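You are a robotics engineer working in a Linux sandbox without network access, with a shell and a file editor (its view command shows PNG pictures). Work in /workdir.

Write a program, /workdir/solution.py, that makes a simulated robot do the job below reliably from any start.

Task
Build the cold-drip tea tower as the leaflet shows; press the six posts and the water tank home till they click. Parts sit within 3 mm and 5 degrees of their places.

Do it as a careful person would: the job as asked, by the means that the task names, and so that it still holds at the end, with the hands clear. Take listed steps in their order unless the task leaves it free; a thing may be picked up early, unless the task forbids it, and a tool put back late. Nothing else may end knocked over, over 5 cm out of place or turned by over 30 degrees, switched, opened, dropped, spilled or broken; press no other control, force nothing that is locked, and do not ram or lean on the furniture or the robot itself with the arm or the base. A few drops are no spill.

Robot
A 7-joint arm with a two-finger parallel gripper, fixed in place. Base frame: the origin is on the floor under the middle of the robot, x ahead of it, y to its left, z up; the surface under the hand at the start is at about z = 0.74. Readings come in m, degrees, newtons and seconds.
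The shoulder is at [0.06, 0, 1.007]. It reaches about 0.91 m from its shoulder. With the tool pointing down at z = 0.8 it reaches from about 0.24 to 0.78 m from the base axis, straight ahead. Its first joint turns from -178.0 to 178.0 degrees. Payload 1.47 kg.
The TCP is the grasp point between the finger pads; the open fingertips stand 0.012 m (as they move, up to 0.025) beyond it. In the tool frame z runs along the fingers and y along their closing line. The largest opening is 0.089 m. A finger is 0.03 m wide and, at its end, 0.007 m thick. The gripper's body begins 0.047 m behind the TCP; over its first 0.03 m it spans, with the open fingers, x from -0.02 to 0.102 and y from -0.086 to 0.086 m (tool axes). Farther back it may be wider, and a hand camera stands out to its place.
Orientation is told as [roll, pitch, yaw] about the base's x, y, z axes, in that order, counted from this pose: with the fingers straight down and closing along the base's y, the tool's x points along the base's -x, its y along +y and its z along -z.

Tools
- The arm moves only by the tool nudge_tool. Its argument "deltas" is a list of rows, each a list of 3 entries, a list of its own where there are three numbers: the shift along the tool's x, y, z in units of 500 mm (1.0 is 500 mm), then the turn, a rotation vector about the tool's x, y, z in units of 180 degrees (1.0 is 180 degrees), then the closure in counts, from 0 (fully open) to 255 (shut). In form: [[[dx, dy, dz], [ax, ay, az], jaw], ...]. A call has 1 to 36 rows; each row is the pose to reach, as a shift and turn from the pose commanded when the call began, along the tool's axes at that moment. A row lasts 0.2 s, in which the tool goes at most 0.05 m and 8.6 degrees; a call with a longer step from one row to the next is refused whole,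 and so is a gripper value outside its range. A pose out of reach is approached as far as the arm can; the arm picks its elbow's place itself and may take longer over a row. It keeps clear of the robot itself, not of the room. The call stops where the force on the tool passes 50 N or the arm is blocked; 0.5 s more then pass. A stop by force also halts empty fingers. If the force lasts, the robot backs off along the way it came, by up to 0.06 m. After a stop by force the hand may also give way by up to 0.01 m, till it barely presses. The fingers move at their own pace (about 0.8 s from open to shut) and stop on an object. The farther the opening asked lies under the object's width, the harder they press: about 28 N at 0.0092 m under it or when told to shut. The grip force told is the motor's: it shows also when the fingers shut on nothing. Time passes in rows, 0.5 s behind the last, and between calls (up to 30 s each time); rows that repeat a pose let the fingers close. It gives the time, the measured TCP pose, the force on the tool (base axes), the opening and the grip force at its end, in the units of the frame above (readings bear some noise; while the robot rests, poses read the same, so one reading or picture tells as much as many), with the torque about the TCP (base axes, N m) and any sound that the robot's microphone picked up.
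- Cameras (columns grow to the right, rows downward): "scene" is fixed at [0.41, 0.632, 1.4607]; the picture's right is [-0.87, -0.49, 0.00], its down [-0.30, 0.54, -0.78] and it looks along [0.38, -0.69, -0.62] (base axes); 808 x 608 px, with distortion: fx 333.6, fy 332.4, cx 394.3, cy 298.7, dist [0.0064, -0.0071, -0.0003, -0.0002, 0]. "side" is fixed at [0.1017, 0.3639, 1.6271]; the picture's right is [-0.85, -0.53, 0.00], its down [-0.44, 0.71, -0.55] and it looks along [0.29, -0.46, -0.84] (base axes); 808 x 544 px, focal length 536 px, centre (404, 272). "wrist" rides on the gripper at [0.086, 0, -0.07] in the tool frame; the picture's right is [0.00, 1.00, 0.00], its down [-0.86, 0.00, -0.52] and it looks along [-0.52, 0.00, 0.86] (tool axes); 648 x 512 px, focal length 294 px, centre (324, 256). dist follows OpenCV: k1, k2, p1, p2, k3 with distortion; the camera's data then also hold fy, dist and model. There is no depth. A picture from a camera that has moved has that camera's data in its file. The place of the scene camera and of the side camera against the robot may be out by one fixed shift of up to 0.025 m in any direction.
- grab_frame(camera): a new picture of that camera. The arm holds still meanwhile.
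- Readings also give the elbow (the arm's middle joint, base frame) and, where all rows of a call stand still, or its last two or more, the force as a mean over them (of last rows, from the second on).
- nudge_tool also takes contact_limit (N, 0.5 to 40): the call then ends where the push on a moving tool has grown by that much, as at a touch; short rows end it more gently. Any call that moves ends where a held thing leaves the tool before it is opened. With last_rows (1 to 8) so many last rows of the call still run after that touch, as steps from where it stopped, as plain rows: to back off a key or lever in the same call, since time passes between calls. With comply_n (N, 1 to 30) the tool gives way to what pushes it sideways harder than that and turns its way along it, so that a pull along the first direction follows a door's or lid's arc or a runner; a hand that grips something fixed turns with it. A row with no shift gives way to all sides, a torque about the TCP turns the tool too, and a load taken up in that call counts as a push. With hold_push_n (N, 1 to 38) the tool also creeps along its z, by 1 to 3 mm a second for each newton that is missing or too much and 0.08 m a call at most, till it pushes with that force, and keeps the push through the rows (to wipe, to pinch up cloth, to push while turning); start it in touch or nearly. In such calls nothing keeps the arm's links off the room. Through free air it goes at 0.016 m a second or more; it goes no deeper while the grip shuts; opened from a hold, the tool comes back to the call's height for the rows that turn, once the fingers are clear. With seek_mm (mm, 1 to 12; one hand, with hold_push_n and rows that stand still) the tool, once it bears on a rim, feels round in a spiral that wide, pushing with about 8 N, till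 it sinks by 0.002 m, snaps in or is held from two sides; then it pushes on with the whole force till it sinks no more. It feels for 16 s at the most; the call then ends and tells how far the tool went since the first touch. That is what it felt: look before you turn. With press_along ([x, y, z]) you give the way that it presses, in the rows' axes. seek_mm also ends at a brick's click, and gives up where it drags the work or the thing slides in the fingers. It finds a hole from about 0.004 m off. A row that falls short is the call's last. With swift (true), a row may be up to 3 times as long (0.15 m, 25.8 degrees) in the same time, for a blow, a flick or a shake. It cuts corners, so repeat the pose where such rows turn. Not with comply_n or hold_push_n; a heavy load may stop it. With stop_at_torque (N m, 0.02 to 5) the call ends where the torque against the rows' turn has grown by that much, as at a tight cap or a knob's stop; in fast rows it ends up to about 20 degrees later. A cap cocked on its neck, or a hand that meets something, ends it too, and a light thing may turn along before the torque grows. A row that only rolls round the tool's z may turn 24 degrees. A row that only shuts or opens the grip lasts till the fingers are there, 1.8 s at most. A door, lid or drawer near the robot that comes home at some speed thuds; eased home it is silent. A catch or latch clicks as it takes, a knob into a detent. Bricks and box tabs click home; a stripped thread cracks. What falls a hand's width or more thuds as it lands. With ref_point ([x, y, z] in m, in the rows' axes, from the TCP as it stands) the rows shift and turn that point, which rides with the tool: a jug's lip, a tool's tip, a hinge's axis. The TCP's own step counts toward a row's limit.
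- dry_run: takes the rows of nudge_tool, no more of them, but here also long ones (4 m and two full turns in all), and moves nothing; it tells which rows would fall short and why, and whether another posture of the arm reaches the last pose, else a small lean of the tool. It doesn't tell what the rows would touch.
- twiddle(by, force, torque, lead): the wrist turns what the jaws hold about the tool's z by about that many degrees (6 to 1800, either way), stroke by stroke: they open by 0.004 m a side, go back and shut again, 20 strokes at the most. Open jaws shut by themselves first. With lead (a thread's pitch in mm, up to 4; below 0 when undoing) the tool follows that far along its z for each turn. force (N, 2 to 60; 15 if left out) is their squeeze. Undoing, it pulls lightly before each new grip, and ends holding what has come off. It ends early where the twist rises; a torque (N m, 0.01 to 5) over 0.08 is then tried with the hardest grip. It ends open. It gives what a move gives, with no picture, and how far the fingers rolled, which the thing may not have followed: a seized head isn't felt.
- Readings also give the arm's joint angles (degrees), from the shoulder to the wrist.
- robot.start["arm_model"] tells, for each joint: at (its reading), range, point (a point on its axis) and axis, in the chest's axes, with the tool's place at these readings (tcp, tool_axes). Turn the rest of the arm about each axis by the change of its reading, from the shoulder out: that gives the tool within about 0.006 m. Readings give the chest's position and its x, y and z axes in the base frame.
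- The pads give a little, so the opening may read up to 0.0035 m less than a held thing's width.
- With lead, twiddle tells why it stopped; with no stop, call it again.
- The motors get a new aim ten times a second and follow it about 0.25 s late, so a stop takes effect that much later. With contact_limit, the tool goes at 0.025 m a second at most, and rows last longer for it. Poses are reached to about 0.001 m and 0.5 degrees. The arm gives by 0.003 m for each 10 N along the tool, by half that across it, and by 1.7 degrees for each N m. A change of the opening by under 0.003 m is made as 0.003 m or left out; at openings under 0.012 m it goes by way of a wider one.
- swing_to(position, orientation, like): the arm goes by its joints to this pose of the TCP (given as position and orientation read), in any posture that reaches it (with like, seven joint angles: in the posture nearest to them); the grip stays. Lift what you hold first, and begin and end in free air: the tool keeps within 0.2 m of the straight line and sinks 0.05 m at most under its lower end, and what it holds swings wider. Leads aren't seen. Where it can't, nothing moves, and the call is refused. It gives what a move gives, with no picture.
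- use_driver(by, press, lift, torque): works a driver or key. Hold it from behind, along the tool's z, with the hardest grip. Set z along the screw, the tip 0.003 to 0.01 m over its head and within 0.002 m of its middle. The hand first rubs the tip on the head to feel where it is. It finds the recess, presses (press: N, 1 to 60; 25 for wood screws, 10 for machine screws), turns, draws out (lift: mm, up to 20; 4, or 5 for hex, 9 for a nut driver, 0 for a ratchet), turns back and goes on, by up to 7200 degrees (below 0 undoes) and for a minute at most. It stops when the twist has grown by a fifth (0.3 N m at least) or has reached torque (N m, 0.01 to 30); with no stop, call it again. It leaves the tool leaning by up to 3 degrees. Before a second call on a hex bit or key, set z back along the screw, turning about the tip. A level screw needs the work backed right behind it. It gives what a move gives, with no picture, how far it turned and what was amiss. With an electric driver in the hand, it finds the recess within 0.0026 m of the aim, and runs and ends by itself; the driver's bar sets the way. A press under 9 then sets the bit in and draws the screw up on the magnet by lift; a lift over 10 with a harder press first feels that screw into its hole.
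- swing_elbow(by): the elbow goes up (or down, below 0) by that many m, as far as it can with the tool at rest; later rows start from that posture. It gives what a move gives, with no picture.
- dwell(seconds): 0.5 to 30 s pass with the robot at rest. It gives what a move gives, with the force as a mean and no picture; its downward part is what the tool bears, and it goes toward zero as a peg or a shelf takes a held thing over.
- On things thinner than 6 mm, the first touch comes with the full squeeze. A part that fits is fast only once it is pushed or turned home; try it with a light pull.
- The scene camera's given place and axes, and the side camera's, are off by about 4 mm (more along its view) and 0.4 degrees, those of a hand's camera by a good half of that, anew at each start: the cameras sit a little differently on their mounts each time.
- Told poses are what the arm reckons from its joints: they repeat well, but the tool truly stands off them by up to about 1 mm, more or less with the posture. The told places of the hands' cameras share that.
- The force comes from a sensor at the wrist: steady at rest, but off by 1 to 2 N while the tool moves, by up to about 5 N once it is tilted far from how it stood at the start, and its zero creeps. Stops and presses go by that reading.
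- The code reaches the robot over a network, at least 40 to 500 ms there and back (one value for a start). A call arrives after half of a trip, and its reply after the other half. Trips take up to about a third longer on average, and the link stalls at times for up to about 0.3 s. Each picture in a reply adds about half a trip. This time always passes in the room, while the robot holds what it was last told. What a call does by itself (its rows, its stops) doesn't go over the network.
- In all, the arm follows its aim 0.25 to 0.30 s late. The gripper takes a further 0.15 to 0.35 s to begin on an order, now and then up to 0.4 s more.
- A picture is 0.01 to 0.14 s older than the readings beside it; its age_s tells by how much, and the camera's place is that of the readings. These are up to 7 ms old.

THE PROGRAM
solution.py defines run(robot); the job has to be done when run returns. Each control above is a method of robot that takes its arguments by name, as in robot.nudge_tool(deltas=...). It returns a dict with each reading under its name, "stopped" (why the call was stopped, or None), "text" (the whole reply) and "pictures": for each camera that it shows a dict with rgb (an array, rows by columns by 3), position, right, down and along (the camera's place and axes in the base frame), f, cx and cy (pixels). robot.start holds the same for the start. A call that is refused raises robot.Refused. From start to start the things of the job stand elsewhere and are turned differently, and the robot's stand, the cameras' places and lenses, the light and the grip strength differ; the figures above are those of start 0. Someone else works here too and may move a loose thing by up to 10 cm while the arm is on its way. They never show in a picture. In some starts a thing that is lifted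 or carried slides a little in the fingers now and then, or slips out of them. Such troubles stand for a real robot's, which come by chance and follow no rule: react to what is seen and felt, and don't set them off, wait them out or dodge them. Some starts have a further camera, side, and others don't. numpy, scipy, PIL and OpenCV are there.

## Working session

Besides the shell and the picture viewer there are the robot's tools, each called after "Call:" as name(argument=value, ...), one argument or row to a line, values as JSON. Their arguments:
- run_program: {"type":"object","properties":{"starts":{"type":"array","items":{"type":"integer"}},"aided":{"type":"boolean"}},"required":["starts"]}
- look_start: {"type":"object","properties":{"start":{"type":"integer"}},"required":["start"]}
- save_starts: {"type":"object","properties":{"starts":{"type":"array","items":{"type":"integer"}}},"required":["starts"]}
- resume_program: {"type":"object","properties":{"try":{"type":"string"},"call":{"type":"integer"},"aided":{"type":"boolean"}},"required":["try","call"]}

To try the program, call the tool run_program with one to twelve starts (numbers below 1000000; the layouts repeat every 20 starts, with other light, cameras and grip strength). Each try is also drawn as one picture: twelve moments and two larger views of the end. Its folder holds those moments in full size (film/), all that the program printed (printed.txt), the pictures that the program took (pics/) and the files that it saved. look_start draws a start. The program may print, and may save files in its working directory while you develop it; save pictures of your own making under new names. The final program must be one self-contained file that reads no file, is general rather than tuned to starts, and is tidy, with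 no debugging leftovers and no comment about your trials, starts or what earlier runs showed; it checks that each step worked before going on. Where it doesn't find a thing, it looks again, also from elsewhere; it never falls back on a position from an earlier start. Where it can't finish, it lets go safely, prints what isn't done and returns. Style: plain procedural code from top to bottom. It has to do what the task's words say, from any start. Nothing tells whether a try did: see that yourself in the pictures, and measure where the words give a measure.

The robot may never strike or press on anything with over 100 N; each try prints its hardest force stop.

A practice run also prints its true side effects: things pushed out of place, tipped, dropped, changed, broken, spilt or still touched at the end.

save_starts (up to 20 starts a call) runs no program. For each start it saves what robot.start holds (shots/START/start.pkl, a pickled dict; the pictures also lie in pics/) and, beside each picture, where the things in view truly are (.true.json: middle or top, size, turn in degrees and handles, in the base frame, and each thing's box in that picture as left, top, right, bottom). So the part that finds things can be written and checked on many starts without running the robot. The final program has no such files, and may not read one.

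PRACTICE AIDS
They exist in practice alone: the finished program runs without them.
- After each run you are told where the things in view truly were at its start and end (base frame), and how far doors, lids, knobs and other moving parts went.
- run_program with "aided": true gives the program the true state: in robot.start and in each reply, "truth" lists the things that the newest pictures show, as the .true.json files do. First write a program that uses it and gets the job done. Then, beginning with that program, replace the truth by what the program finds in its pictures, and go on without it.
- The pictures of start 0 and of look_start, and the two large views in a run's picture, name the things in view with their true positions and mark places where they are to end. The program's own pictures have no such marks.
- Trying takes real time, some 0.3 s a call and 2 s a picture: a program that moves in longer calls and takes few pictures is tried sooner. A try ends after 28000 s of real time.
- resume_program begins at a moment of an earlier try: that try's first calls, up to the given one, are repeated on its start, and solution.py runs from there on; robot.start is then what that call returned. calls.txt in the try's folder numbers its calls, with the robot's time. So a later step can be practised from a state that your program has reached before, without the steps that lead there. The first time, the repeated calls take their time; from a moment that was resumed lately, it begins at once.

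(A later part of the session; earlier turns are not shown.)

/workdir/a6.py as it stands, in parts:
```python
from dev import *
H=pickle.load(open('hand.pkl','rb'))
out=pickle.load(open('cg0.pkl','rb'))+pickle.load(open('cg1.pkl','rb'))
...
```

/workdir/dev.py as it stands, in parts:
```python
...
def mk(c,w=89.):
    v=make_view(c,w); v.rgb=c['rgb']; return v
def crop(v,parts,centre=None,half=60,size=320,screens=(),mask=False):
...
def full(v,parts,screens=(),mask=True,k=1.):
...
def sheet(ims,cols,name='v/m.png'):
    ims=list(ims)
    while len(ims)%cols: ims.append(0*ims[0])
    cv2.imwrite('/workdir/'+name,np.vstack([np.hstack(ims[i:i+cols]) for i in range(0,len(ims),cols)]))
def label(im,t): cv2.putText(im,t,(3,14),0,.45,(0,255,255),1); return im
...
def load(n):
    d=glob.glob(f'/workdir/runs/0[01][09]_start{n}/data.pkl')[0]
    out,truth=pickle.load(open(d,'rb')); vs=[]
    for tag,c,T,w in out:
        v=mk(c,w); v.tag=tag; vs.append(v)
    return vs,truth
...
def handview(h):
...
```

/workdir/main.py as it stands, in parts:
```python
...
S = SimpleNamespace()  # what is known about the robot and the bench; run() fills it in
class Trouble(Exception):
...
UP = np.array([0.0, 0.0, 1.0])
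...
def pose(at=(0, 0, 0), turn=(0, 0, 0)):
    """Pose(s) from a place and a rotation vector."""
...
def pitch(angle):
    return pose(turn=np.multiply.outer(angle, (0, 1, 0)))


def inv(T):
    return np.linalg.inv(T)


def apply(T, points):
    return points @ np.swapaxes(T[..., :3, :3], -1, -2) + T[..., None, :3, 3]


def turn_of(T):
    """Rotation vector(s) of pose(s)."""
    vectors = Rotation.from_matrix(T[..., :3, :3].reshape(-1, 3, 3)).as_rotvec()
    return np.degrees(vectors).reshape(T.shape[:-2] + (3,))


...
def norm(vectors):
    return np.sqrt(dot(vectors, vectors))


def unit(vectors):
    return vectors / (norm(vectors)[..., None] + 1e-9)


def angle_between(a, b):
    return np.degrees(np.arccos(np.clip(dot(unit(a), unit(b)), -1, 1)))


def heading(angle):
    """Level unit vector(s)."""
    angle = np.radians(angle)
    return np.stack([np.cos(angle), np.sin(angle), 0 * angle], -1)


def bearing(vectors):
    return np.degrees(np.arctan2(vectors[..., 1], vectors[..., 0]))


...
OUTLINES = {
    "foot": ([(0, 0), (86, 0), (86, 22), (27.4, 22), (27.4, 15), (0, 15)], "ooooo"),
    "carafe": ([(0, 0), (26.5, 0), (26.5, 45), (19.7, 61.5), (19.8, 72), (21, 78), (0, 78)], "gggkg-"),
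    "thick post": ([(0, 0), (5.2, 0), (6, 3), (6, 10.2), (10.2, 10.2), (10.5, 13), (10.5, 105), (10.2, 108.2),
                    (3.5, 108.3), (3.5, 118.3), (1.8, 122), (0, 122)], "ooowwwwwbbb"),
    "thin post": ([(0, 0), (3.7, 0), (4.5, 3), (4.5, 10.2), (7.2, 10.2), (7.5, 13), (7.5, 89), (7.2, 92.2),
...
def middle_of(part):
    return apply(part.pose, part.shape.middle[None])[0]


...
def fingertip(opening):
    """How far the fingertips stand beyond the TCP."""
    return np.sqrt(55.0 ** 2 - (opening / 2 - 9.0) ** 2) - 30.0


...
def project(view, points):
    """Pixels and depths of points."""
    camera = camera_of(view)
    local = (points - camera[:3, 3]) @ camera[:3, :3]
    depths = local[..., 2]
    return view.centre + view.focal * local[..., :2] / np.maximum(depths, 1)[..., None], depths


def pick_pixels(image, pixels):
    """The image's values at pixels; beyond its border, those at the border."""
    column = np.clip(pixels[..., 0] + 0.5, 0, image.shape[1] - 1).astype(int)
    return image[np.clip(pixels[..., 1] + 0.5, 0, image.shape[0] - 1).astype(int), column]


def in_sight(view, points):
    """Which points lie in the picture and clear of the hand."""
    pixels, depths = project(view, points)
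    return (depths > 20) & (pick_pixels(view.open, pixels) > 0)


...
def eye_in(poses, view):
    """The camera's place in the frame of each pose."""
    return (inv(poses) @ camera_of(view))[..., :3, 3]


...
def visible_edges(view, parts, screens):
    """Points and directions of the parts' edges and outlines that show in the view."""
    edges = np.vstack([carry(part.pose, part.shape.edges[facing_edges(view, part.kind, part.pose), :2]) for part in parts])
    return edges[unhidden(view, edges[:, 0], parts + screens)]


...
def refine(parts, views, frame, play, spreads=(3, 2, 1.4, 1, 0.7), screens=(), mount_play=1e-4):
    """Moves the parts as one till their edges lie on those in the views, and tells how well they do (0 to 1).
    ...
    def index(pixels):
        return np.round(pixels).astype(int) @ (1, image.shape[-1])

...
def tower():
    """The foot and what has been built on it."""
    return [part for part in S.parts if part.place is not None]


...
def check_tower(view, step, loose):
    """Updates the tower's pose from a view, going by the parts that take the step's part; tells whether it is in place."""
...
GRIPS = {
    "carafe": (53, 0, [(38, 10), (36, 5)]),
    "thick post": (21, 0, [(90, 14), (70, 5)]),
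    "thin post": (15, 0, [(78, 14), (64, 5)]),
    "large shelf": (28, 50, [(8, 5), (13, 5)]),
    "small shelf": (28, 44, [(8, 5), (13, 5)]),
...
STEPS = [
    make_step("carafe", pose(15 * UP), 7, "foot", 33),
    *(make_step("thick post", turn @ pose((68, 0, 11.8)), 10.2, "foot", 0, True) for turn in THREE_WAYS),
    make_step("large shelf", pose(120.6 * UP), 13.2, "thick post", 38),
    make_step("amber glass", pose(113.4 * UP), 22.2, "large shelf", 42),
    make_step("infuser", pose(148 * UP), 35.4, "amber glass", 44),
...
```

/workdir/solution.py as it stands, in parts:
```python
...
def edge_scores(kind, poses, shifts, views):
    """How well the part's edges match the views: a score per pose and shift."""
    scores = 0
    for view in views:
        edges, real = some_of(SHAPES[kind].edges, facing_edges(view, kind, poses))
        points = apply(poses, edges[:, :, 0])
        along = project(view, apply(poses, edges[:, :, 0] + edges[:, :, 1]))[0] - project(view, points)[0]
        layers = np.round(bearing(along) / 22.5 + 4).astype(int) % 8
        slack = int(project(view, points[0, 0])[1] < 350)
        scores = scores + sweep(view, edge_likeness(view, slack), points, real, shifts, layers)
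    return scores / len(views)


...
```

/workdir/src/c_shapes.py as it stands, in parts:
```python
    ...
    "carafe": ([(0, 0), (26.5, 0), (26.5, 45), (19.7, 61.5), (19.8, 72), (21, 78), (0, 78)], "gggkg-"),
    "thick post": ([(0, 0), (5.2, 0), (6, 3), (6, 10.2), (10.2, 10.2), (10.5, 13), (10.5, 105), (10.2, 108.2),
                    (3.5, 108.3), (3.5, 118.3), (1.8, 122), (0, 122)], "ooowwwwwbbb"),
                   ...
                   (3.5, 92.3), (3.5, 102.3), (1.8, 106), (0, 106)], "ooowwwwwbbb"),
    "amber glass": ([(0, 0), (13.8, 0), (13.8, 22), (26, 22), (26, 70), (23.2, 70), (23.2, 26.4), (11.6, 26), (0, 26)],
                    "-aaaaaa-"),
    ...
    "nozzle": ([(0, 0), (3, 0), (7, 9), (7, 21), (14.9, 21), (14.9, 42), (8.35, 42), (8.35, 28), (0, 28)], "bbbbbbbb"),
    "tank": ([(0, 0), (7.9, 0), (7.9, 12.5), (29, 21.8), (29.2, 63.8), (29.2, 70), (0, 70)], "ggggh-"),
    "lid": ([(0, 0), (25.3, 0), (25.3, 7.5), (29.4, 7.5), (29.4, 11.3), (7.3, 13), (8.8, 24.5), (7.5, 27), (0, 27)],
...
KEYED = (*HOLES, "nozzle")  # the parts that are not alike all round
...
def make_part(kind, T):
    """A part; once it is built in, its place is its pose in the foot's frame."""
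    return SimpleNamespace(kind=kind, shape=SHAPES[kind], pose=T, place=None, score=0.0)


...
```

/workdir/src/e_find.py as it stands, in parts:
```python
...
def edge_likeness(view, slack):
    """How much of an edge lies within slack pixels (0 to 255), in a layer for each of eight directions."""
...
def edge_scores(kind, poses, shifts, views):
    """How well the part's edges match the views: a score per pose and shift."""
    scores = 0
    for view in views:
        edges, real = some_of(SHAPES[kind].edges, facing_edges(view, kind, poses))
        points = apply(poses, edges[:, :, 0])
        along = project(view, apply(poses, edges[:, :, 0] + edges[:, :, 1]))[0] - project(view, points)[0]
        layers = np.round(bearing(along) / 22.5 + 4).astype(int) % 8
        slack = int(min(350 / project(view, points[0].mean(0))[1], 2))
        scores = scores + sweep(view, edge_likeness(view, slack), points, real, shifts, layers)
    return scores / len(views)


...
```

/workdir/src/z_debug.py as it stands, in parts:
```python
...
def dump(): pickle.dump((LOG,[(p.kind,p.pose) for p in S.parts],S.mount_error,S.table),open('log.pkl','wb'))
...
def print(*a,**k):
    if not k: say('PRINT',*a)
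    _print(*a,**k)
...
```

View /workdir/v/m.png

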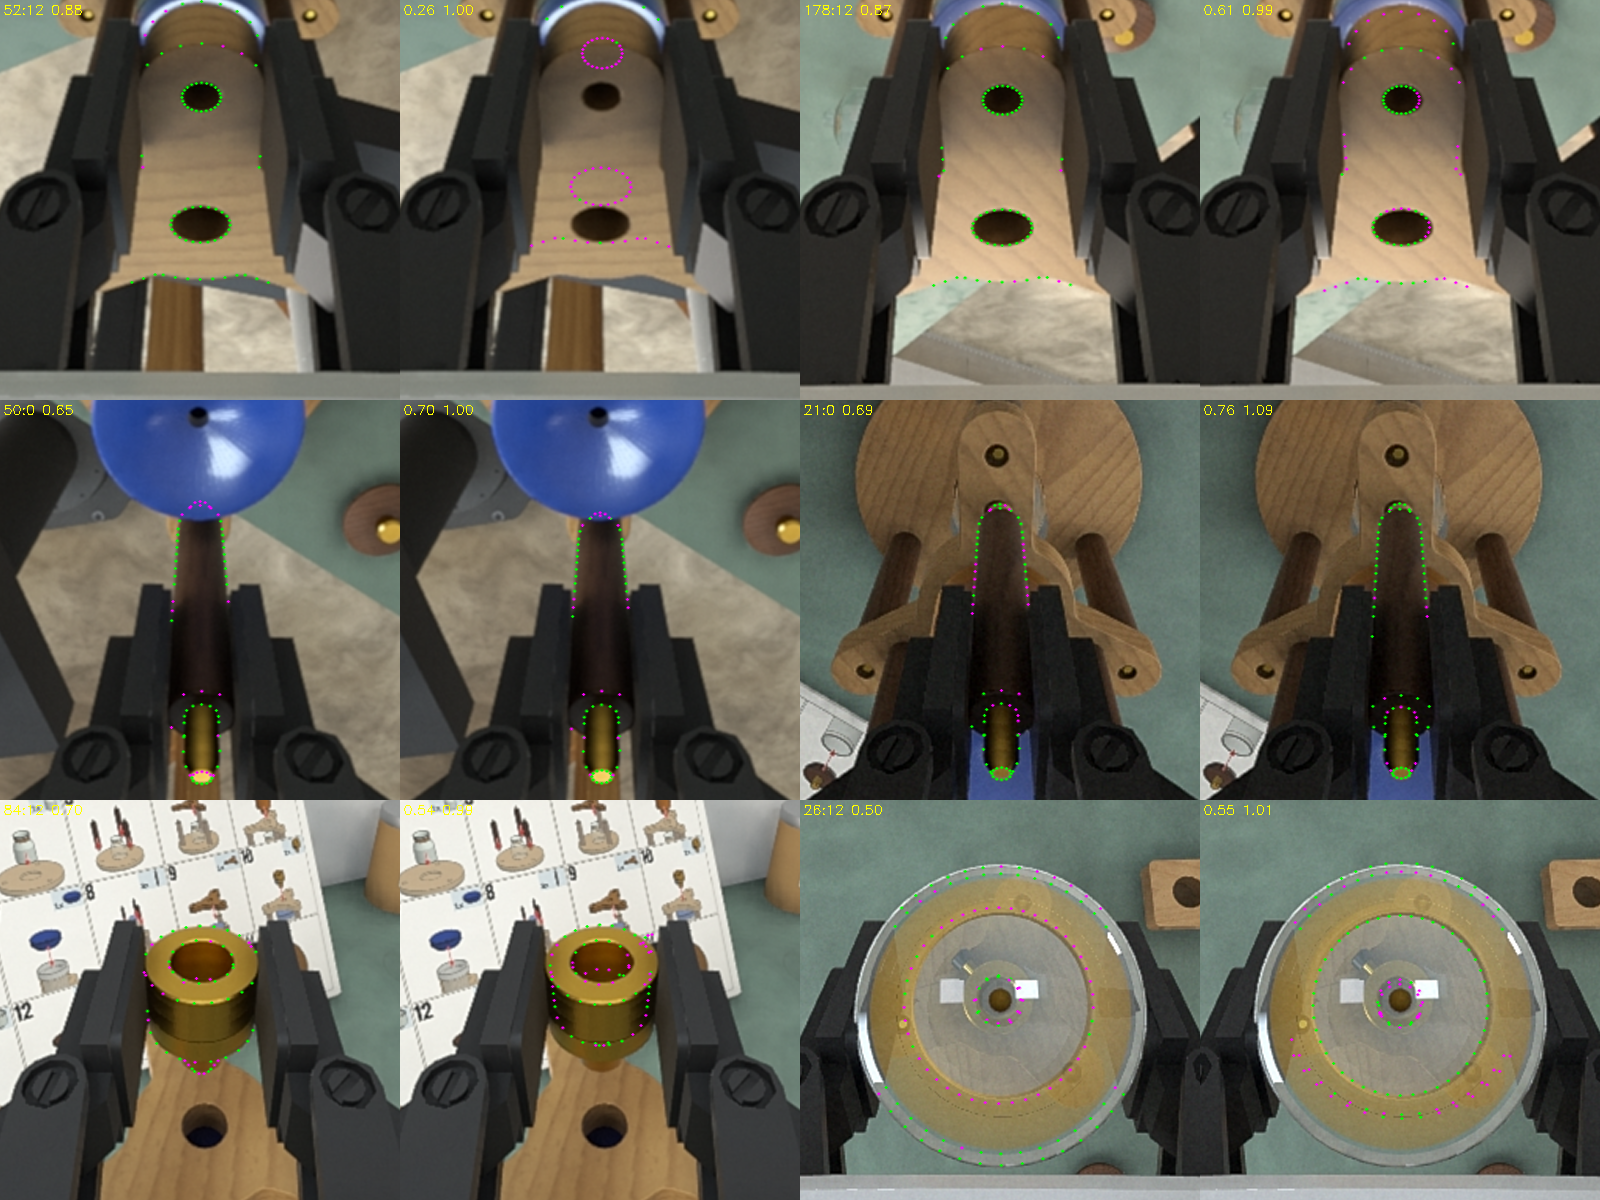

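```bash
cd /workdir; export OMP_NUM_THREADS=1 OPENBLAS_NUM_THREADS=1; python - <<'E'
p='src/e_find.py'; s=open(p).read()
s=s.replace("slack = int(min(350 / project(view, points[0].mean(0))[1], 2))","slack = int(project(view, points[0, 0])[1] < 350)")
open(p,'w').write(s)
E
cat > a4.py <<'E'
from dev import *
H=pickle.load(open('hand.pkl','rb'))
def match_changes(part,view,changes,screens):
    edges=visible_edges(view,[part],screens)[:150]
    along=project(view,edges[:,0]+edges[:,1])[0]-project(view,edges[:,0])[0]
    layers=np.round(bearing(along)/22.5+4).astype(int)%8
    pixels=np.round(project(view,apply(changes,edges[:,0]))[0]).astype(int)
    return edge_likeness(view,1)[layers,pixels[...,1].clip(0,511),pixels[...,0].clip(0,647)].mean(-1)/255
def cg(view):
    part, pads = S.held, view.tool @ pose((fingertip(S.width) - 8) * UP)
    T0=view.tool@S.grip
    part.pose=T0; scr=tower()
    n0=len(visible_edges(view,[part],scr))
    res=[]
    slides = np.mgrid[-16:17:1, :1, -16:21:1].reshape(3, -1).T
    tl=np.arange(-20.0, 21, 2)
    ch = pads @ pose(slides)[:, None] @ pitch(tl) @ inv(pads)
    sw=slides@pads[:3,:3].T
    cost=(norm(sw*[1,1,.3])[:,None]+np.abs(tl))*.004
    sc=np.stack([match_changes(part,view,ch[:,k],scr) for k in range(len(tl))],1)-cost
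    sc=sc.reshape(33,37,-1); sc=(sc*(sc==ndimage.maximum_filter(sc,3))).ravel()
    for g in [T0]+list(ch.reshape(-1,4,4)[np.argsort(-sc)[:12]]@T0):
        part.pose=g
        f=refine([part],[view],pads,(PL,.3,PL,.1,PL,.1),(3,2,1.4,1),scr)
        c=pads[:3,3]
        res.append((f,len(visible_edges(view,[part],scr))/n0,part.pose,(apply(part.pose@inv(T0),c[None])[0]-c,norm(turn_of(part.pose@inv(T0))))))
    return res
PL=float(sys.argv[2])
rng=np.random.default_rng(int(sys.argv[1])); out=[]
for i,h in enumerate(H):
    if i%2!=int(sys.argv[1]): continue
    if h['run'].endswith('48') and h['n']>80 or (h['run'].endswith('44') and h['n'] in (111,112)): continue
    v,p=handview(h); T0=p.pose; pads=v.tool@pose((fingertip(S.width)-8)*UP)
    for mag,rot in ((0,0),(4,0),(12,0),(2,8),(-4,0),(-12,0)):
        a=rng.uniform(0,6.28)
        S.grip=inv(v.tool)@pads@pose((mag*np.cos(a),0,mag*np.sin(a)),(0,rot*rng.choice([-1,1]),0))@inv(pads)@T0
        if mag<0: S.grip=inv(v.tool)@pose(-mag*UP)@T0
        t=time.time(); res=cg(v)
        out.append((i,p.kind,mag,rot,[(f,n,inv(T0)@T,d) for f,n,T,d in res],time.time()-t))
pickle.dump(out,open('cg%s.pkl'%sys.argv[1],'wb'))
E
python a4.py 0 .3 & python a4.py 1 .3; wait; cat > a5.py <<'E'
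from dev import *
out=pickle.load(open('cg0.pkl','rb'))+pickle.load(open('cg1.pkl','rb'))
print('time',np.mean([o[5] for o in out]))
K=float(sys.argv[1])
def val(r): return r[0]*min(1,r[1]/.85)**.5-K*(norm(r[3][0]*[1,1,.3])+r[3][1])
for kind in GRIPS:
  line='%12s'%kind
  for mag in (0,-4,-12,4,12,2):
    rs=[o for o in out if o[1]==kind and o[2]==mag]
    best=np.array([max(o[4],key=val)[2] for o in rs])
    lat=norm(best[:,:2,3]); ax=np.abs(best[:,2,3])
    line+=' |%3d: %.1f %4.1f / %.1f %4.1f n%d'%(mag,*np.percentile(lat,[50,100]),*np.percentile(ax,[50,100]),((lat>3)|(ax>4)).sum())
  print(line)
E
python a5.py 0.008; python a5.py 0.015
```

```text
time 0.26173732063614624
      carafe |  0: 0.9  2.6 / 0.5  0.9 n0 | -4: 0.9  2.6 / 0.6  0.8 n0 |-12: 1.0  3.1 / 0.6  1.3 n1 |  4: 0.9  2.4 / 0.6  1.2 n0 | 12: 1.0  3.3 / 0.7  1.7 n1 |  2: 0.9  3.1 / 0.6  1.1 n1
  thick post |  0: 0.7  2.7 / 1.5  3.9 n0 | -4: 1.0  2.7 / 2.0  3.8 n0 |-12: 0.7  3.1 / 2.8  4.7 n3 |  4: 1.1  2.6 / 2.3  4.4 n2 | 12: 0.9  2.8 / 2.9  4.8 n5 |  2: 0.9  6.5 / 1.8  5.9 n2
   thin post |  0: 1.1  6.1 / 1.3  5.1 n6 | -4: 1.5  7.9 / 1.4  4.2 n7 |-12: 1.6  8.6 / 2.1  4.2 n9 |  4: 1.7  6.3 / 2.5  5.2 n10 | 12: 2.2  7.8 / 3.2  7.1 n18 |  2: 1.7 14.4 / 2.5  4.9 n14
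 large shelf |  0: 0.6  1.4 / 0.1  1.7 n0 | -4: 0.5  1.8 / 0.2  1.7 n0 |-12: 0.8  1.8 / 0.5  1.7 n0 |  4: 0.7  1.9 / 0.3  2.0 n0 | 12: 0.6  2.1 / 0.4  2.2 n0 |  2: 0.7  4.3 / 0.2  2.2 n1
 small shelf |  0: 0.3  1.0 / 0.4  0.9 n0 | -4: 1.1  1.9 / 0.5  1.4 n0 |-12: 1.1  1.9 / 0.5  1.4 n0 |  4: 0.7  2.9 / 0.9  2.0 n0 | 12: 0.8  3.0 / 0.5  1.0 n0 |  2: 0.9  1.9 / 0.8  0.9 n0
 amber glass |  0: 0.6  1.3 / 0.3  0.8 n0 | -4: 1.0  1.6 / 0.4  1.9 n0 |-12: 0.7  2.8 / 0.4  1.5 n0 |  4: 0.8  1.9 / 0.8  1.6 n0 | 12: 1.1  2.1 / 0.5  1.6 n0 |  2: 1.4  3.5 / 0.7  1.7 n1
     infuser |  0: 0.4  1.4 / 0.3  1.2 n0 | -4: 0.5  2.3 / 0.7  1.4 n0 |-12: 0.5  2.3 / 0.6  1.4 n0 |  4: 0.5  3.1 / 0.9  2.2 n1 | 12: 0.9  3.5 / 1.1  3.1 n2 |  2: 1.1  3.1 / 1.0  1.8 n1
        dish |  0: 0.3  0.5 / 0.1  0.6 n0 | -4: 0.9  2.2 / 0.7  2.8 n0 |-12: 1.0  3.7 / 0.9  2.7 n1 |  4: 1.6  3.0 / 1.6  3.2 n1 | 12: 0.9  4.0 / 0.9  9.5 n4 |  2: 0.5  3.1 / 0.5  2.6 n1
      nozzle |  0: 0.4  0.9 / 0.2  2.1 n0 | -4: 0.8  1.3 / 0.7  3.3 n0 |-12: 0.5  0.9 / 0.6  3.5 n0 |  4: 0.6  1.5 / 1.0  3.5 n0 | 12: 1.3  2.8 / 1.7  3.8 n0 |  2: 1.1  2.0 / 1.1  2.0 n0
        tank |  0: 0.9  4.1 / 0.8  2.2 n2 | -4: 1.1  4.0 / 0.9  2.2 n2 |-12: 1.0 11.9 / 0.9  5.5 n6 |  4: 0.9  4.0 / 0.9 12.2 n3 | 12: 0.9  6.4 / 0.9 12.3 n4 |  2: 1.2  4.1 / 1.1 12.4 n4
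         lid |  0: 0.2  1.1 / 0.3  3.8 n0 | -4: 0.9  1.6 / 1.5  3.7 n0 |-12: 1.3  2.3 / 1.5  4.1 n1 |  4: 0.9  2.3 / 0.7  3.3 n0 | 12: 1.0  1.5 / 1.4  3.3 n0 |  2: 1.0  3.9 / 1.0  3.4 n1
time 0.26173732063614624
      carafe |  0: 0.6  2.6 / 0.4  0.8 n0 | -4: 0.9  2.6 / 0.6  0.8 n0 |-12: 1.0  3.1 / 0.6  1.3 n1 |  4: 0.9  2.4 / 0.6  1.2 n0 | 12: 1.0  3.3 / 0.7  1.7 n1 |  2: 0.9  3.1 / 0.6  1.1 n1
  thick post |  0: 0.6  2.7 / 1.1  3.1 n0 | -4: 0.9  2.7 / 1.4  3.2 n0 |-12: 0.7  3.1 / 2.1  3.6 n2 |  4: 1.1  2.8 / 1.8  3.6 n0 | 12: 1.1  2.8 / 2.6  4.8 n5 |  2: 0.9  9.6 / 1.8  5.9 n3
   thin post |  0: 0.7  3.9 / 1.2  4.2 n3 | -4: 1.4  7.9 / 1.3  4.2 n7 |-12: 1.6  8.6 / 1.4  4.2 n7 |  4: 1.7  6.3 / 2.4  4.2 n9 | 12: 2.1  7.8 / 2.5  7.4 n18 |  2: 2.5 15.2 / 2.1  4.3 n17
 large shelf |  0: 0.6  1.4 / 0.1  1.7 n0 | -4: 0.5  1.8 / 0.2  1.7 n0 |-12: 0.8  1.8 / 0.4  1.7 n0 |  4: 0.7  1.9 / 0.3  2.0 n0 | 12: 0.6  2.1 / 0.4  2.2 n0 |  2: 0.7  4.3 / 0.2  2.2 n1
 small shelf |  0: 0.3  1.0 / 0.4  0.9 n0 | -4: 1.1  1.9 / 0.5  1.4 n0 |-12: 1.1  1.9 / 0.5  1.4 n0 |  4: 0.7  2.9 / 0.9  2.0 n0 | 12: 0.8  3.0 / 0.5  1.0 n0 |  2: 0.9  1.9 / 0.8  0.9 n0
 amber glass |  0: 0.6  1.3 / 0.3  0.8 n0 | -4: 1.0  1.6 / 0.4  1.9 n0 |-12: 0.7  2.8 / 0.4  1.5 n0 |  4: 0.8  1.9 / 0.8  1.6 n0 | 12: 1.1  2.1 / 0.5  1.6 n0 |  2: 1.1  3.5 / 0.7  1.7 n1
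     infuser |  0: 0.4  1.4 / 0.3  1.2 n0 | -4: 0.5  2.3 / 0.7  1.4 n0 |-12: 0.5  2.3 / 0.6  1.4 n0 |  4: 0.5  3.1 / 0.9  2.2 n1 | 12: 0.9  3.5 / 1.1  3.1 n2 |  2: 1.1  3.1 / 0.9  1.8 n1
        dish |  0: 0.3  0.5 / 0.1  0.7 n0 | -4: 0.9  2.2 / 0.7  2.8 n0 |-12: 0.8  1.6 / 0.8  2.1 n0 |  4: 1.3  2.3 / 1.7  3.2 n0 | 12: 1.5  9.5 / 1.7  9.5 n5 |  2: 0.5  3.1 / 0.5  2.6 n1
      nozzle |  0: 0.4  0.9 / 0.2  2.1 n0 | -4: 0.6  1.3 / 0.6  2.2 n0 |-12: 0.8  0.9 / 0.6  0.8 n0 |  4: 0.6  1.5 / 1.0  3.5 n0 | 12: 1.3  2.8 / 1.7  3.8 n0 |  2: 1.1  2.0 / 1.1  2.0 n0
        tank |  0: 0.9  4.1 / 0.8  2.2 n2 | -4: 1.1  4.0 / 0.9  2.2 n2 |-12: 0.9 11.9 / 0.9  6.0 n7 |  4: 0.9  4.0 / 0.9  9.7 n2 | 12: 0.9 12.1 / 0.9  5.8 n4 |  2: 1.2  6.8 / 1.1 12.4 n4
         lid |  0: 0.2  1.1 / 0.3  3.8 n0 | -4: 0.9  1.6 / 1.5  3.7 n0 |-12: 1.3  2.3 / 1.5  4.1 n1 |  4: 0.9  2.3 / 0.7  3.3 n0 | 12: 1.0  1.5 / 1.4  3.3 n0 |  2: 1.2  3.9 / 0.9  3.4 n1
```

```bash
cd /workdir; export OMP_NUM_THREADS=1 OPENBLAS_NUM_THREADS=1; cat > a6.py <<'E'
from dev import *
H=pickle.load(open('hand.pkl','rb'))
out=pickle.load(open('cg0.pkl','rb'))+pickle.load(open('cg1.pkl','rb'))
def val(r): return r[0]*min(1,r[1]/.85)**.5-.012*(norm(r[3][0]*[1,1,.3])+r[3][1])
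ims=[]
for o in sorted(out,key=lambda o:o[0]):
    if o[1] in('thin post','tank') and o[2]==-12:
        i=o[0]; v,p=handview(H[i]); T0=p.pose; c=middle_of(p); b=max(o[4],key=val)
        print(i,o[1],H[i]['run'][-2:],H[i]['k'],'view %.0f'%angle_between(eye_in(T0,v),UP),b[2][:3,3].round(1),turn_of(b[2]).round(1),'%.2f'%b[0])
        if norm(b[2][:2,3])>3 and o[1]=='thin post' and len(ims)<8:
            f=refine([p],[v],p.pose,np.full(6,.1),(2,1.4,1),tower())
            ims.append(label(crop(v,[p],c,42,400,screens=tower()),'%d %.2f'%(i,f))); p.pose=T0@b[2]; ims.append(label(crop(v,[p],c,42,400,screens=tower()),'%.2f %.2f'%b[:2]))
sheet(ims,4)
E
python a6.py
```

```text
16 thin post 58 0 view 27 [ 1.9 -0.3  1.7] [-0. -2. -0.] 0.73
17 thin post 58 1 view 27 [ 1.1 -0.2 -0.1] [-0.  -0.3 -0. ] 0.70
18 thin post 58 0 view 27 [ 2.8  0.  -2. ] [ 0.   0.2 -0. ] 0.74
19 thin post 58 1 view 27 [ 2.1 -0.  -1.1] [ 0.  -0.1  0. ] 0.73
20 thin post 58 0 view 27 [ 1.1  0.3 -0.9] [ 0.1 -0.   0. ] 0.66
21 thin post 58 1 view 27 [ 1.3 -0.1 -3.1] [-0.   1.6 -0. ] 0.75
26 tank 58 0 view 1 [ 0.5  0.2 -5.5] [ 0.  -0.2  0. ] 0.50
27 tank 58 1 view 1 [ 2. -0.  0.] [ 0.  -1.7 -0. ] 0.55
46 thin post 41 0 view 28 [ 0.  -0.4 -0.9] [-0.2  0.1  0. ] 0.67
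47 thin post 41 1 view 28 [-0.8 -0.2 -2.1] [-0.1  1.8  0. ] 0.70
48 thin post 41 0 view 28 [ 0.8 -0.1 -1.2] [-0.1  0.1  0. ] 0.66
49 thin post 41 1 view 28 [-0.1 -0.  -2.9] [-0.1  2.1  0. ] 0.72
50 thin post 41 0 view 28 [ 7.4  0.1 -1.4] [-0.  -3.9  0. ] 0.70
51 thin post 41 1 view 28 [ 5.9  0.1 -0.6] [ 0.  -3.9  0. ] 0.73
56 tank 41 0 view 9 [ 4.  -0.   1.7] [ 0.  -3.8 -0. ] 0.51
57 tank 41 1 view 9 [4.  0.1 1.8] [ 0.  -3.9 -0. ] 0.54
76 thin post 44 0 view 28 [ 1.1  0.2 -0.2] [-0.1 -0.2 -0. ] 0.67
77 thin post 44 1 view 28 [ 0.9  0.3 -0.2] [-0.  -0.2  0. ] 0.74
78 thin post 44 0 view 28 [ 0.9  0.2 -4.1] [-0.1  2.   0. ] 0.83
79 thin post 44 1 view 28 [ 0.2  0.3 -3.2] [-0.   1.8  0. ] 0.78
80 thin post 44 0 view 28 [ 2.9  0.6 -2.1] [0.1 0.1 0. ] 0.79
81 thin post 44 1 view 28 [ 2.6  0.4 -4.2] [0. 2. 0.] 0.79
88 tank 44 0 view 20 [-0.9  0.1 -0.9] [0.  0.2 0. ] 0.65
89 tank 44 1 view 20 [-0.8  0.2 -0.9] [0.  0.1 0. ] 0.66
108 thin post 47 0 view 28 [ 1.  -0.1 -1. ] [ 0.1  0.  -0. ] 0.65
109 thin post 47 1 view 28 [ 2.8 -0.3 -2.1] [ 0.  0. -0.] 0.66
110 thin post 47 0 view 28 [ 1.9 -0.3 -1.3] [-0.  0. -0.] 0.81
111 thin post 47 1 view 28 [ 7.8 -0.2 -2.9] [ 0.  -1.9 -0. ] 0.72
112 thin post 47 0 view 28 [ 1.9 -0.6 -2.2] [-0.1  0.  -0. ] 0.74
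113 thin post 47 1 view 28 [ 0.4 -0.7 -3. ] [-0.2  1.6 -0. ] 0.79
118 tank 47 0 view 58 [ 0.7 -0.1  0.5] [ 0.  -0.3  0. ] 0.27
119 tank 47 1 view 58 [-0.5 -0.   1.1] [ 0.1 -1.7  0. ] 0.29
138 thin post 48 0 view 20 [-0.2  0.   0.8] [ 0.1 -0.4  0. ] 0.68
169 tank 49 0 view 116 [3.3 2.5 3. ] [ 0.1 -0.   0. ] 0.38
172 thin post 49 0 view 28 [ 1.9  0.6 -2.3] [0.1 0.  0. ] 0.69
173 thin post 49 1 view 28 [-0.1  0.5 -1. ] [ 0.1 -0.1  0. ] 0.68
174 thin post 49 0 view 28 [ 3.1  0.3 -1.1] [-0.1 -2.  -0. ] 0.73
175 thin post 49 1 view 28 [ 8.6  0.4 -2.6] [-0.  -3.8  0. ] 0.72
176 thin post 49 0 view 28 [ 2.   0.3 -2.9] [-0.1  0.1  0. ] 0.65
177 thin post 49 1 view 28 [ 1.6 -0.1 -2.2] [-0.2 -0.   0. ] 0.68
182 tank 49 0 view 57 [-0.6  0.2  0.2] [ 0.1 -0.1 -0. ] 0.46
183 tank 49 0 view 57 [ 1.   0.3 -0.9] [ 0.1 -0.5 -0. ] 0.42
184 tank 49 0 view 57 [-1.5 -3.  -0.1] [ 0.  -1.5  0. ] 0.31
185 tank 49 0 view 57 [ 0.7  0.3 -0.8] [ 0.  -0.2 -0. ] 0.40
186 tank 49 0 view 57 [ 1.2  0.2 -0.8] [ 0.  -0.6 -0. ] 0.39
187 tank 49 0 view 57 [-11.5  -3.   -0.2] [ 0.  -0.2  0. ] 0.24
188 tank 49 0 view 57 [ 0.6  0.1 -1.1] [ 0.  -0.3 -0. ] 0.42
189 tank 49 0 view 57 [ 1.2  0.2 -0.8] [ 0.1 -0.5  0. ] 0.41
206 thin post 66 0 view 28 [-0.5 -0.1 -0.3] [-0.1 -0.4 -0. ] 0.62
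207 thin post 66 1 view 28 [-0.1  0.1 -1.1] [-0.  -0.1  0. ] 0.66
208 thin post 66 0 view 28 [ 0.7  0.2 -2.2] [0.1 0.1 0. ] 0.70
209 thin post 66 1 view 28 [-0.2  0.2 -3.9] [0. 2. 0.] 0.75
210 thin post 66 0 view 28 [ 2.7  0.6 -1.4] [ 0.2 -0.   0. ] 0.64
211 thin post 66 1 view 28 [ 2.7  0.3 -1.3] [ 0. -0.  0.] 0.68
```

View /workdir/v/m.png

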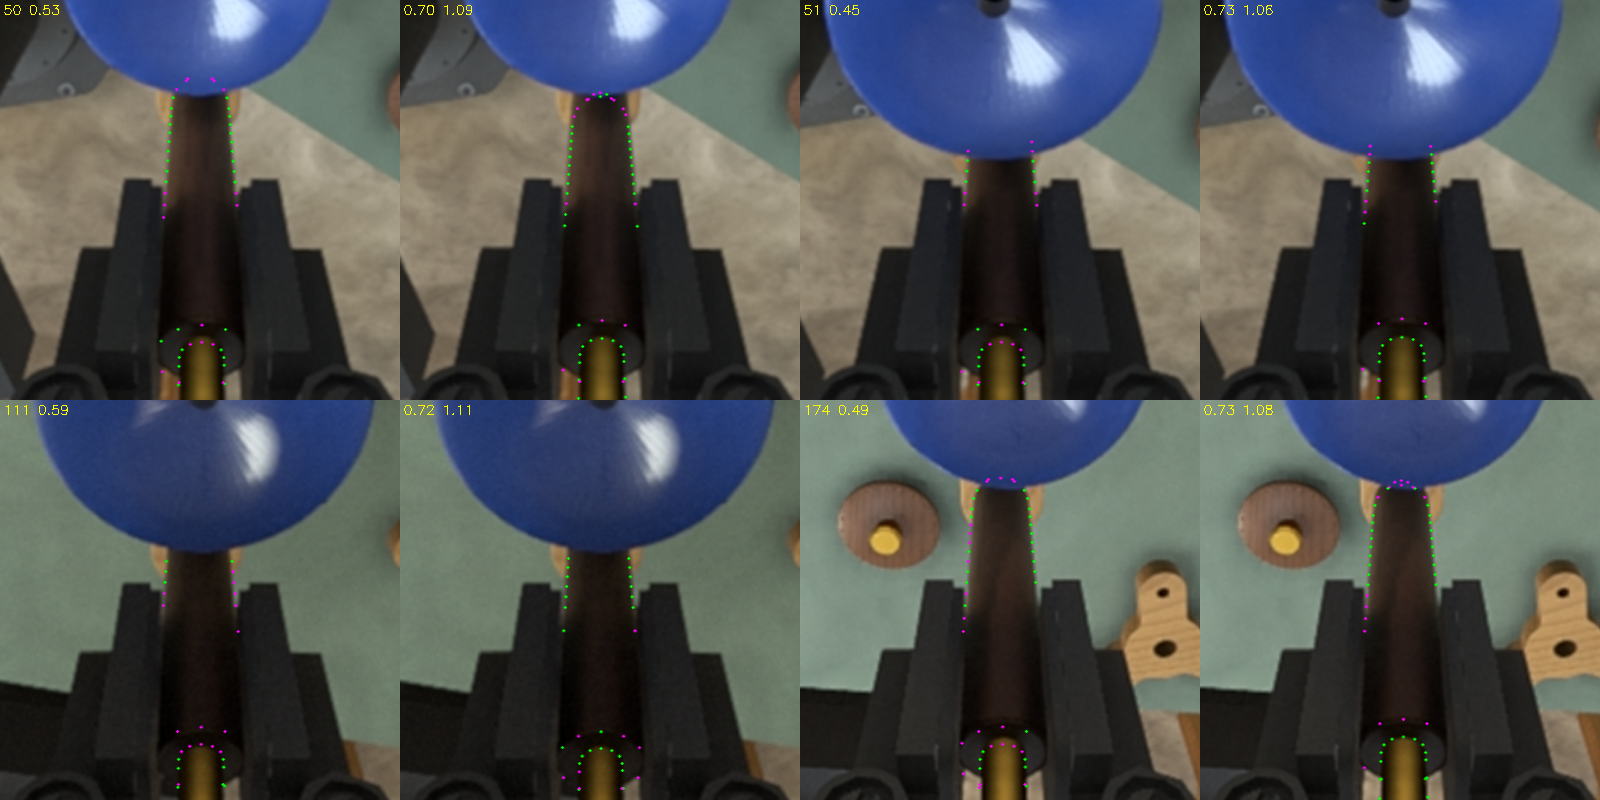

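```bash
cd /workdir; export OMP_NUM_THREADS=1 OPENBLAS_NUM_THREADS=1; cat > a6.py <<'E'
from dev import *
H=pickle.load(open('hand.pkl','rb'))
ims=[]
for kind,zmax,rmax in (('tank',76,34),('carafe',84,34),('amber glass',76,34)):
    rr,zz=np.meshgrid(np.arange(2,rmax,.25),np.arange(zmax,zmax-90,-.25))
    acc=np.zeros(rr.shape); cnt=acc+0
    for i,h in enumerate(H):
        if h['kind']!=kind or i in (86,87,169): continue
        v,p=handview(h)
        refine([p],[v],p.pose@pose(50*UP),(.5,.5,.5,.5,.5,.01),(3,2,1.4,1))
        for a in np.arange(0,360,10.):
            w=heading(np.array(a)); t=heading(np.array(a+90))
            P=apply(p.pose,(rr[...,None]*w+zz[...,None]*UP).reshape(-1,3)); uv=project(v,P)[0]
            al=unit(project(v,P+.1*p.pose[:3,:3]@t)[0]-uv); n=al[:,::-1]*(1,-1)
            sl=pick_pixels(v.slopes,uv); s=np.maximum(sl[:,0]*(n[:,0]**2-n[:,1]**2)+sl[:,1]*2*n[:,0]*n[:,1],0)
            ok=in_sight(v,P); acc+=(ok*s/(s+(4*v.grain)**2)).reshape(rr.shape); cnt+=ok.reshape(rr.shape)
    m=acc/np.maximum(cnt,1); im=cv2.applyColorMap(np.uint8(np.clip((m-.1)/.6,0,1)*255),cv2.COLORMAP_INFERNO); im=cv2.resize(im,None,fx=3,fy=3)
    pts=np.array(OUTLINES[kind][0],float); cv2.polylines(im,[np.int32(np.c_[(pts[:,0]-2)*12+1,(zmax-pts[:,1])*12+1])],False,(0,255,0),1)
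    ims.append(im)
sheet(ims,3)
E
python a6.py
```

```text
(no output)
```

View /workdir/v/m.png

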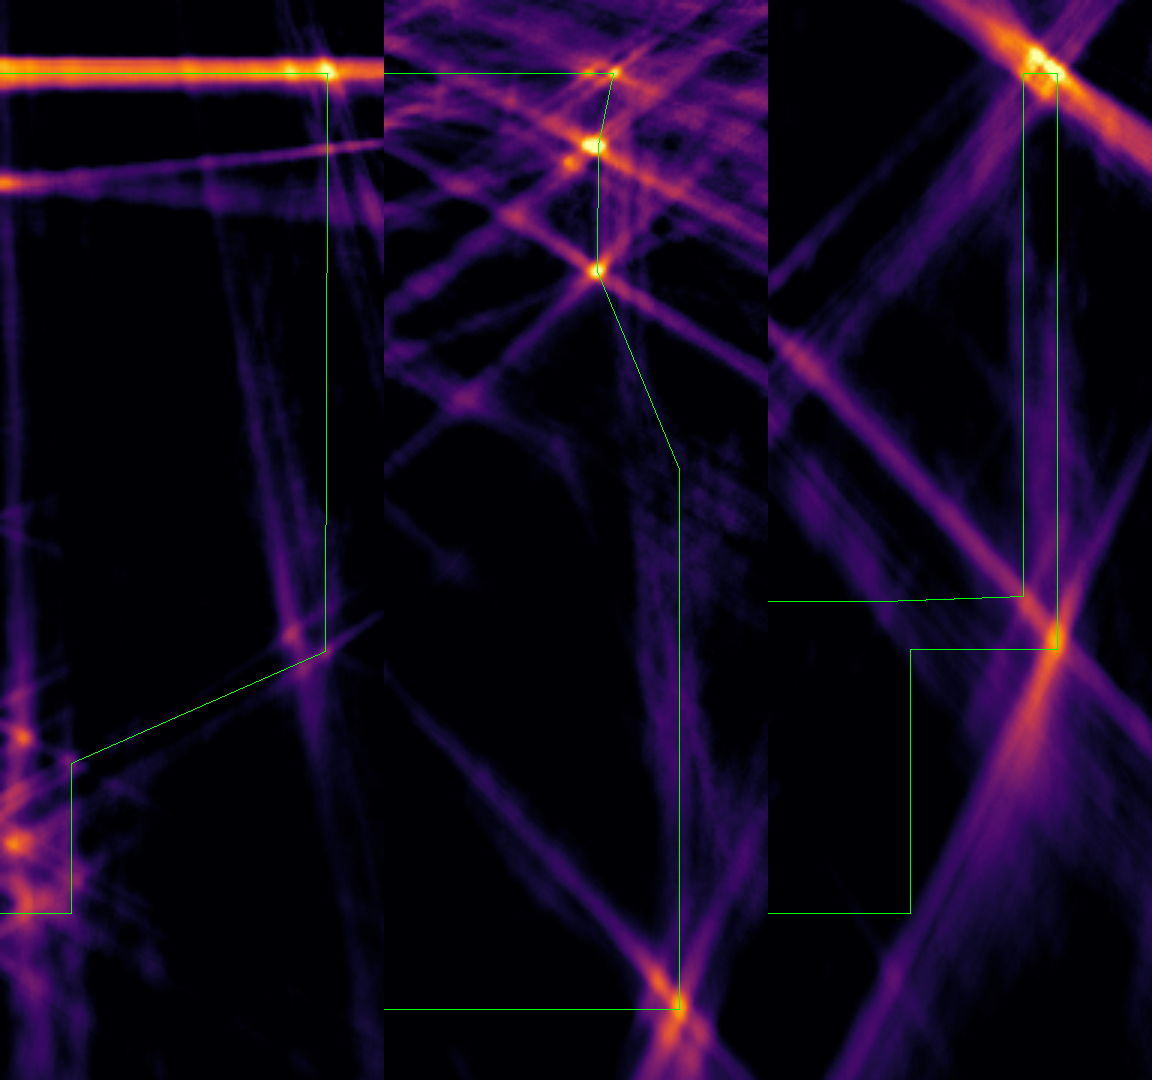

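```bash
cd /workdir; export OMP_NUM_THREADS=1 OPENBLAS_NUM_THREADS=1; python - <<'E'
p='src/c_shapes.py'; s=open(p).read()
a=s.index('    "thick post": ([(0, 0)'); b=s.index('    "amber glass": ([')
s=s[:a]+'''    "thick post": ([(0, 0), (5.2, 0), (6, 3), (6, 10.2), (10.1, 10.2), (10.35, 13), (10.35, 105), (10.1, 108.2),
                    (3.4, 108.3), (3.4, 118.3), (1.8, 122), (0, 122)], "ooowwwwwbbb"),
    "thin post": ([(0, 0), (3.7, 0), (4.5, 3), (4.5, 10.2), (7.1, 10.2), (7.35, 13), (7.35, 89), (7.1, 92.2),
                   (3.4, 92.3), (3.4, 102.3), (1.8, 106), (0, 106)], "ooowwwwwbbb"),
'''+s[b:]
s=s.replace('''(29.2, 63.8), (29.2, 70), (0, 70)], "ggggh-"),''','''(29.2, 63.8), (29.2, 70), (26.2, 70), (26.2, 23.2),
              (0, 14)], "ggggh---"),''')
s=s.replace("(13.8, 22), (26, 22), (26, 70)","(13.8, 22.4), (26, 22.4), (26, 70)")
open(p,'w').write(s)
E
cat > a6.py <<'E'
from dev import *
out=[]
for r in ['012_start58','013_start41','013_start44','013_start47','013_start48','013_start49','013_start66']:
    L=pickle.load(open('runs/'+r+'/log.pkl','rb')); E=L[0]
    for n in range(1,len(E)-1):
        if E[n-1][4] is not None and E[n][4] is None:
            kind=E[n-1][4][0]
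            later=E[min(n+3,len(E)-1)][3]
            if len(later)!=len(E[n][3]): continue
            idx=[i for i,(a,b) in enumerate(zip(E[n][3],later)) if a[2] is None and b[2] is not None and a[0]==kind]
            if idx: out.append(dict(run=r,n=n,c=E[n][0],png=E[n][1],w=E[n][2],st=E[n][3],i=idx[0],place=later[idx[0]][2],mount=L[2],table=L[3],kind=kind))
pickle.dump(out,open('seat.pkl','wb'))
R={}
for h in out:
    S.mount_error,S.table=h['mount'],h['table']
    v=mk(dict(h['c'],rgb=cv2.imdecode(h['png'],1)),h['w'])
    S.parts=[]
    for k,T,pl in h['st']: S.parts.append(make_part(k,T)); S.parts[-1].place=pl
    p=S.parts[h['i']]; step=[s for s in STEPS if s.kind==p.kind][0]
    check_tower(v,step,p); goal=S.parts[0].pose@h['place']; fs=[]
    for dz in (0,2,4,8):
        p.pose=pose(dz*UP)@goal
        fs.append(refine([p],[v],p.pose,(.4,.4,.05,.1,.1,1 if p.kind in KEYED else .01),(3,2,1.4,1),tower()))
    p.pose=goal; f=refine([p],[v],p.pose,(.4,.4,1,.1,.1,1 if p.kind in KEYED else .01),(3,2,1.4,1),tower())
    R.setdefault(p.kind,[]).append(np.r_[fs,f,(inv(goal)@p.pose)[:3,3]])
for k,r in R.items():
    r=np.array(r); print('%12s'%k,'f0',np.sort(r[:,0])[[0,1,len(r)//2,-1]],'ratio',np.median(r[:,1:4]/r[:,:1],0),(r[:,1:4]/r[:,:1]).max(0),'off',np.median(r[:,5:],0),r[:,5:].std(0))
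E
python a6.py
```

```text
      carafe f0 [0.52 0.56 0.61 0.63] ratio [0.8  0.63 0.7 ] [0.88 0.73 0.79] off [ 0.54  0.05 -0.58] [0.4  0.39 0.37]
  thick post f0 [0.66 0.66 0.78 0.88] ratio [0.87 0.76 0.68] [0.95 0.83 0.79] off [ 0.3   0.12 -0.45] [0.15 0.32 0.29]
 large shelf f0 [0.78 0.8  0.81 0.84] ratio [0.84 0.55 0.31] [0.88 0.65 0.35] off [-0.31 -0.   -0.36] [0.44 0.31 0.21]
 amber glass f0 [0.64 0.65 0.66 0.75] ratio [0.75 0.68 0.48] [0.85 0.75 0.55] off [-0.15  0.14 -1.21] [0.39 0.47 0.37]
     infuser f0 [0.75 0.76 0.78 0.82] ratio [0.79 0.58 0.57] [0.87 0.67 0.72] off [-0.03 -0.18 -0.81] [0.46 0.75 0.22]
        dish f0 [0.45 0.72 0.78 0.94] ratio [0.85 0.61 0.47] [0.9  0.82 0.71] off [-0.32 -0.32 -0.34] [0.42 0.65 0.51]
   thin post f0 [0.59 0.64 0.7  0.84] ratio [0.93 0.72 0.63] [1.02 0.92 0.78] off [ 0.11  0.01 -0.19] [0.11 0.33 0.31]
 small shelf f0 [0.75 0.8  0.83 0.86] ratio [0.84 0.53 0.26] [0.86 0.64 0.35] off [ 0.02  0.06 -0.69] [0.16 0.3  0.23]
      nozzle f0 [0.65 0.71 0.73 0.77] ratio [0.9  0.73 0.43] [0.95 0.87 0.72] off [ 0.12  0.22 -1.5 ] [0.36 0.17 0.65]
        tank f0 [0.46 0.5  0.5  0.7 ] ratio [0.75 0.69 0.53] [0.82 0.78 0.69] off [ 0.03 -0.06 -0.42] [0.2  0.09 0.81]
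```

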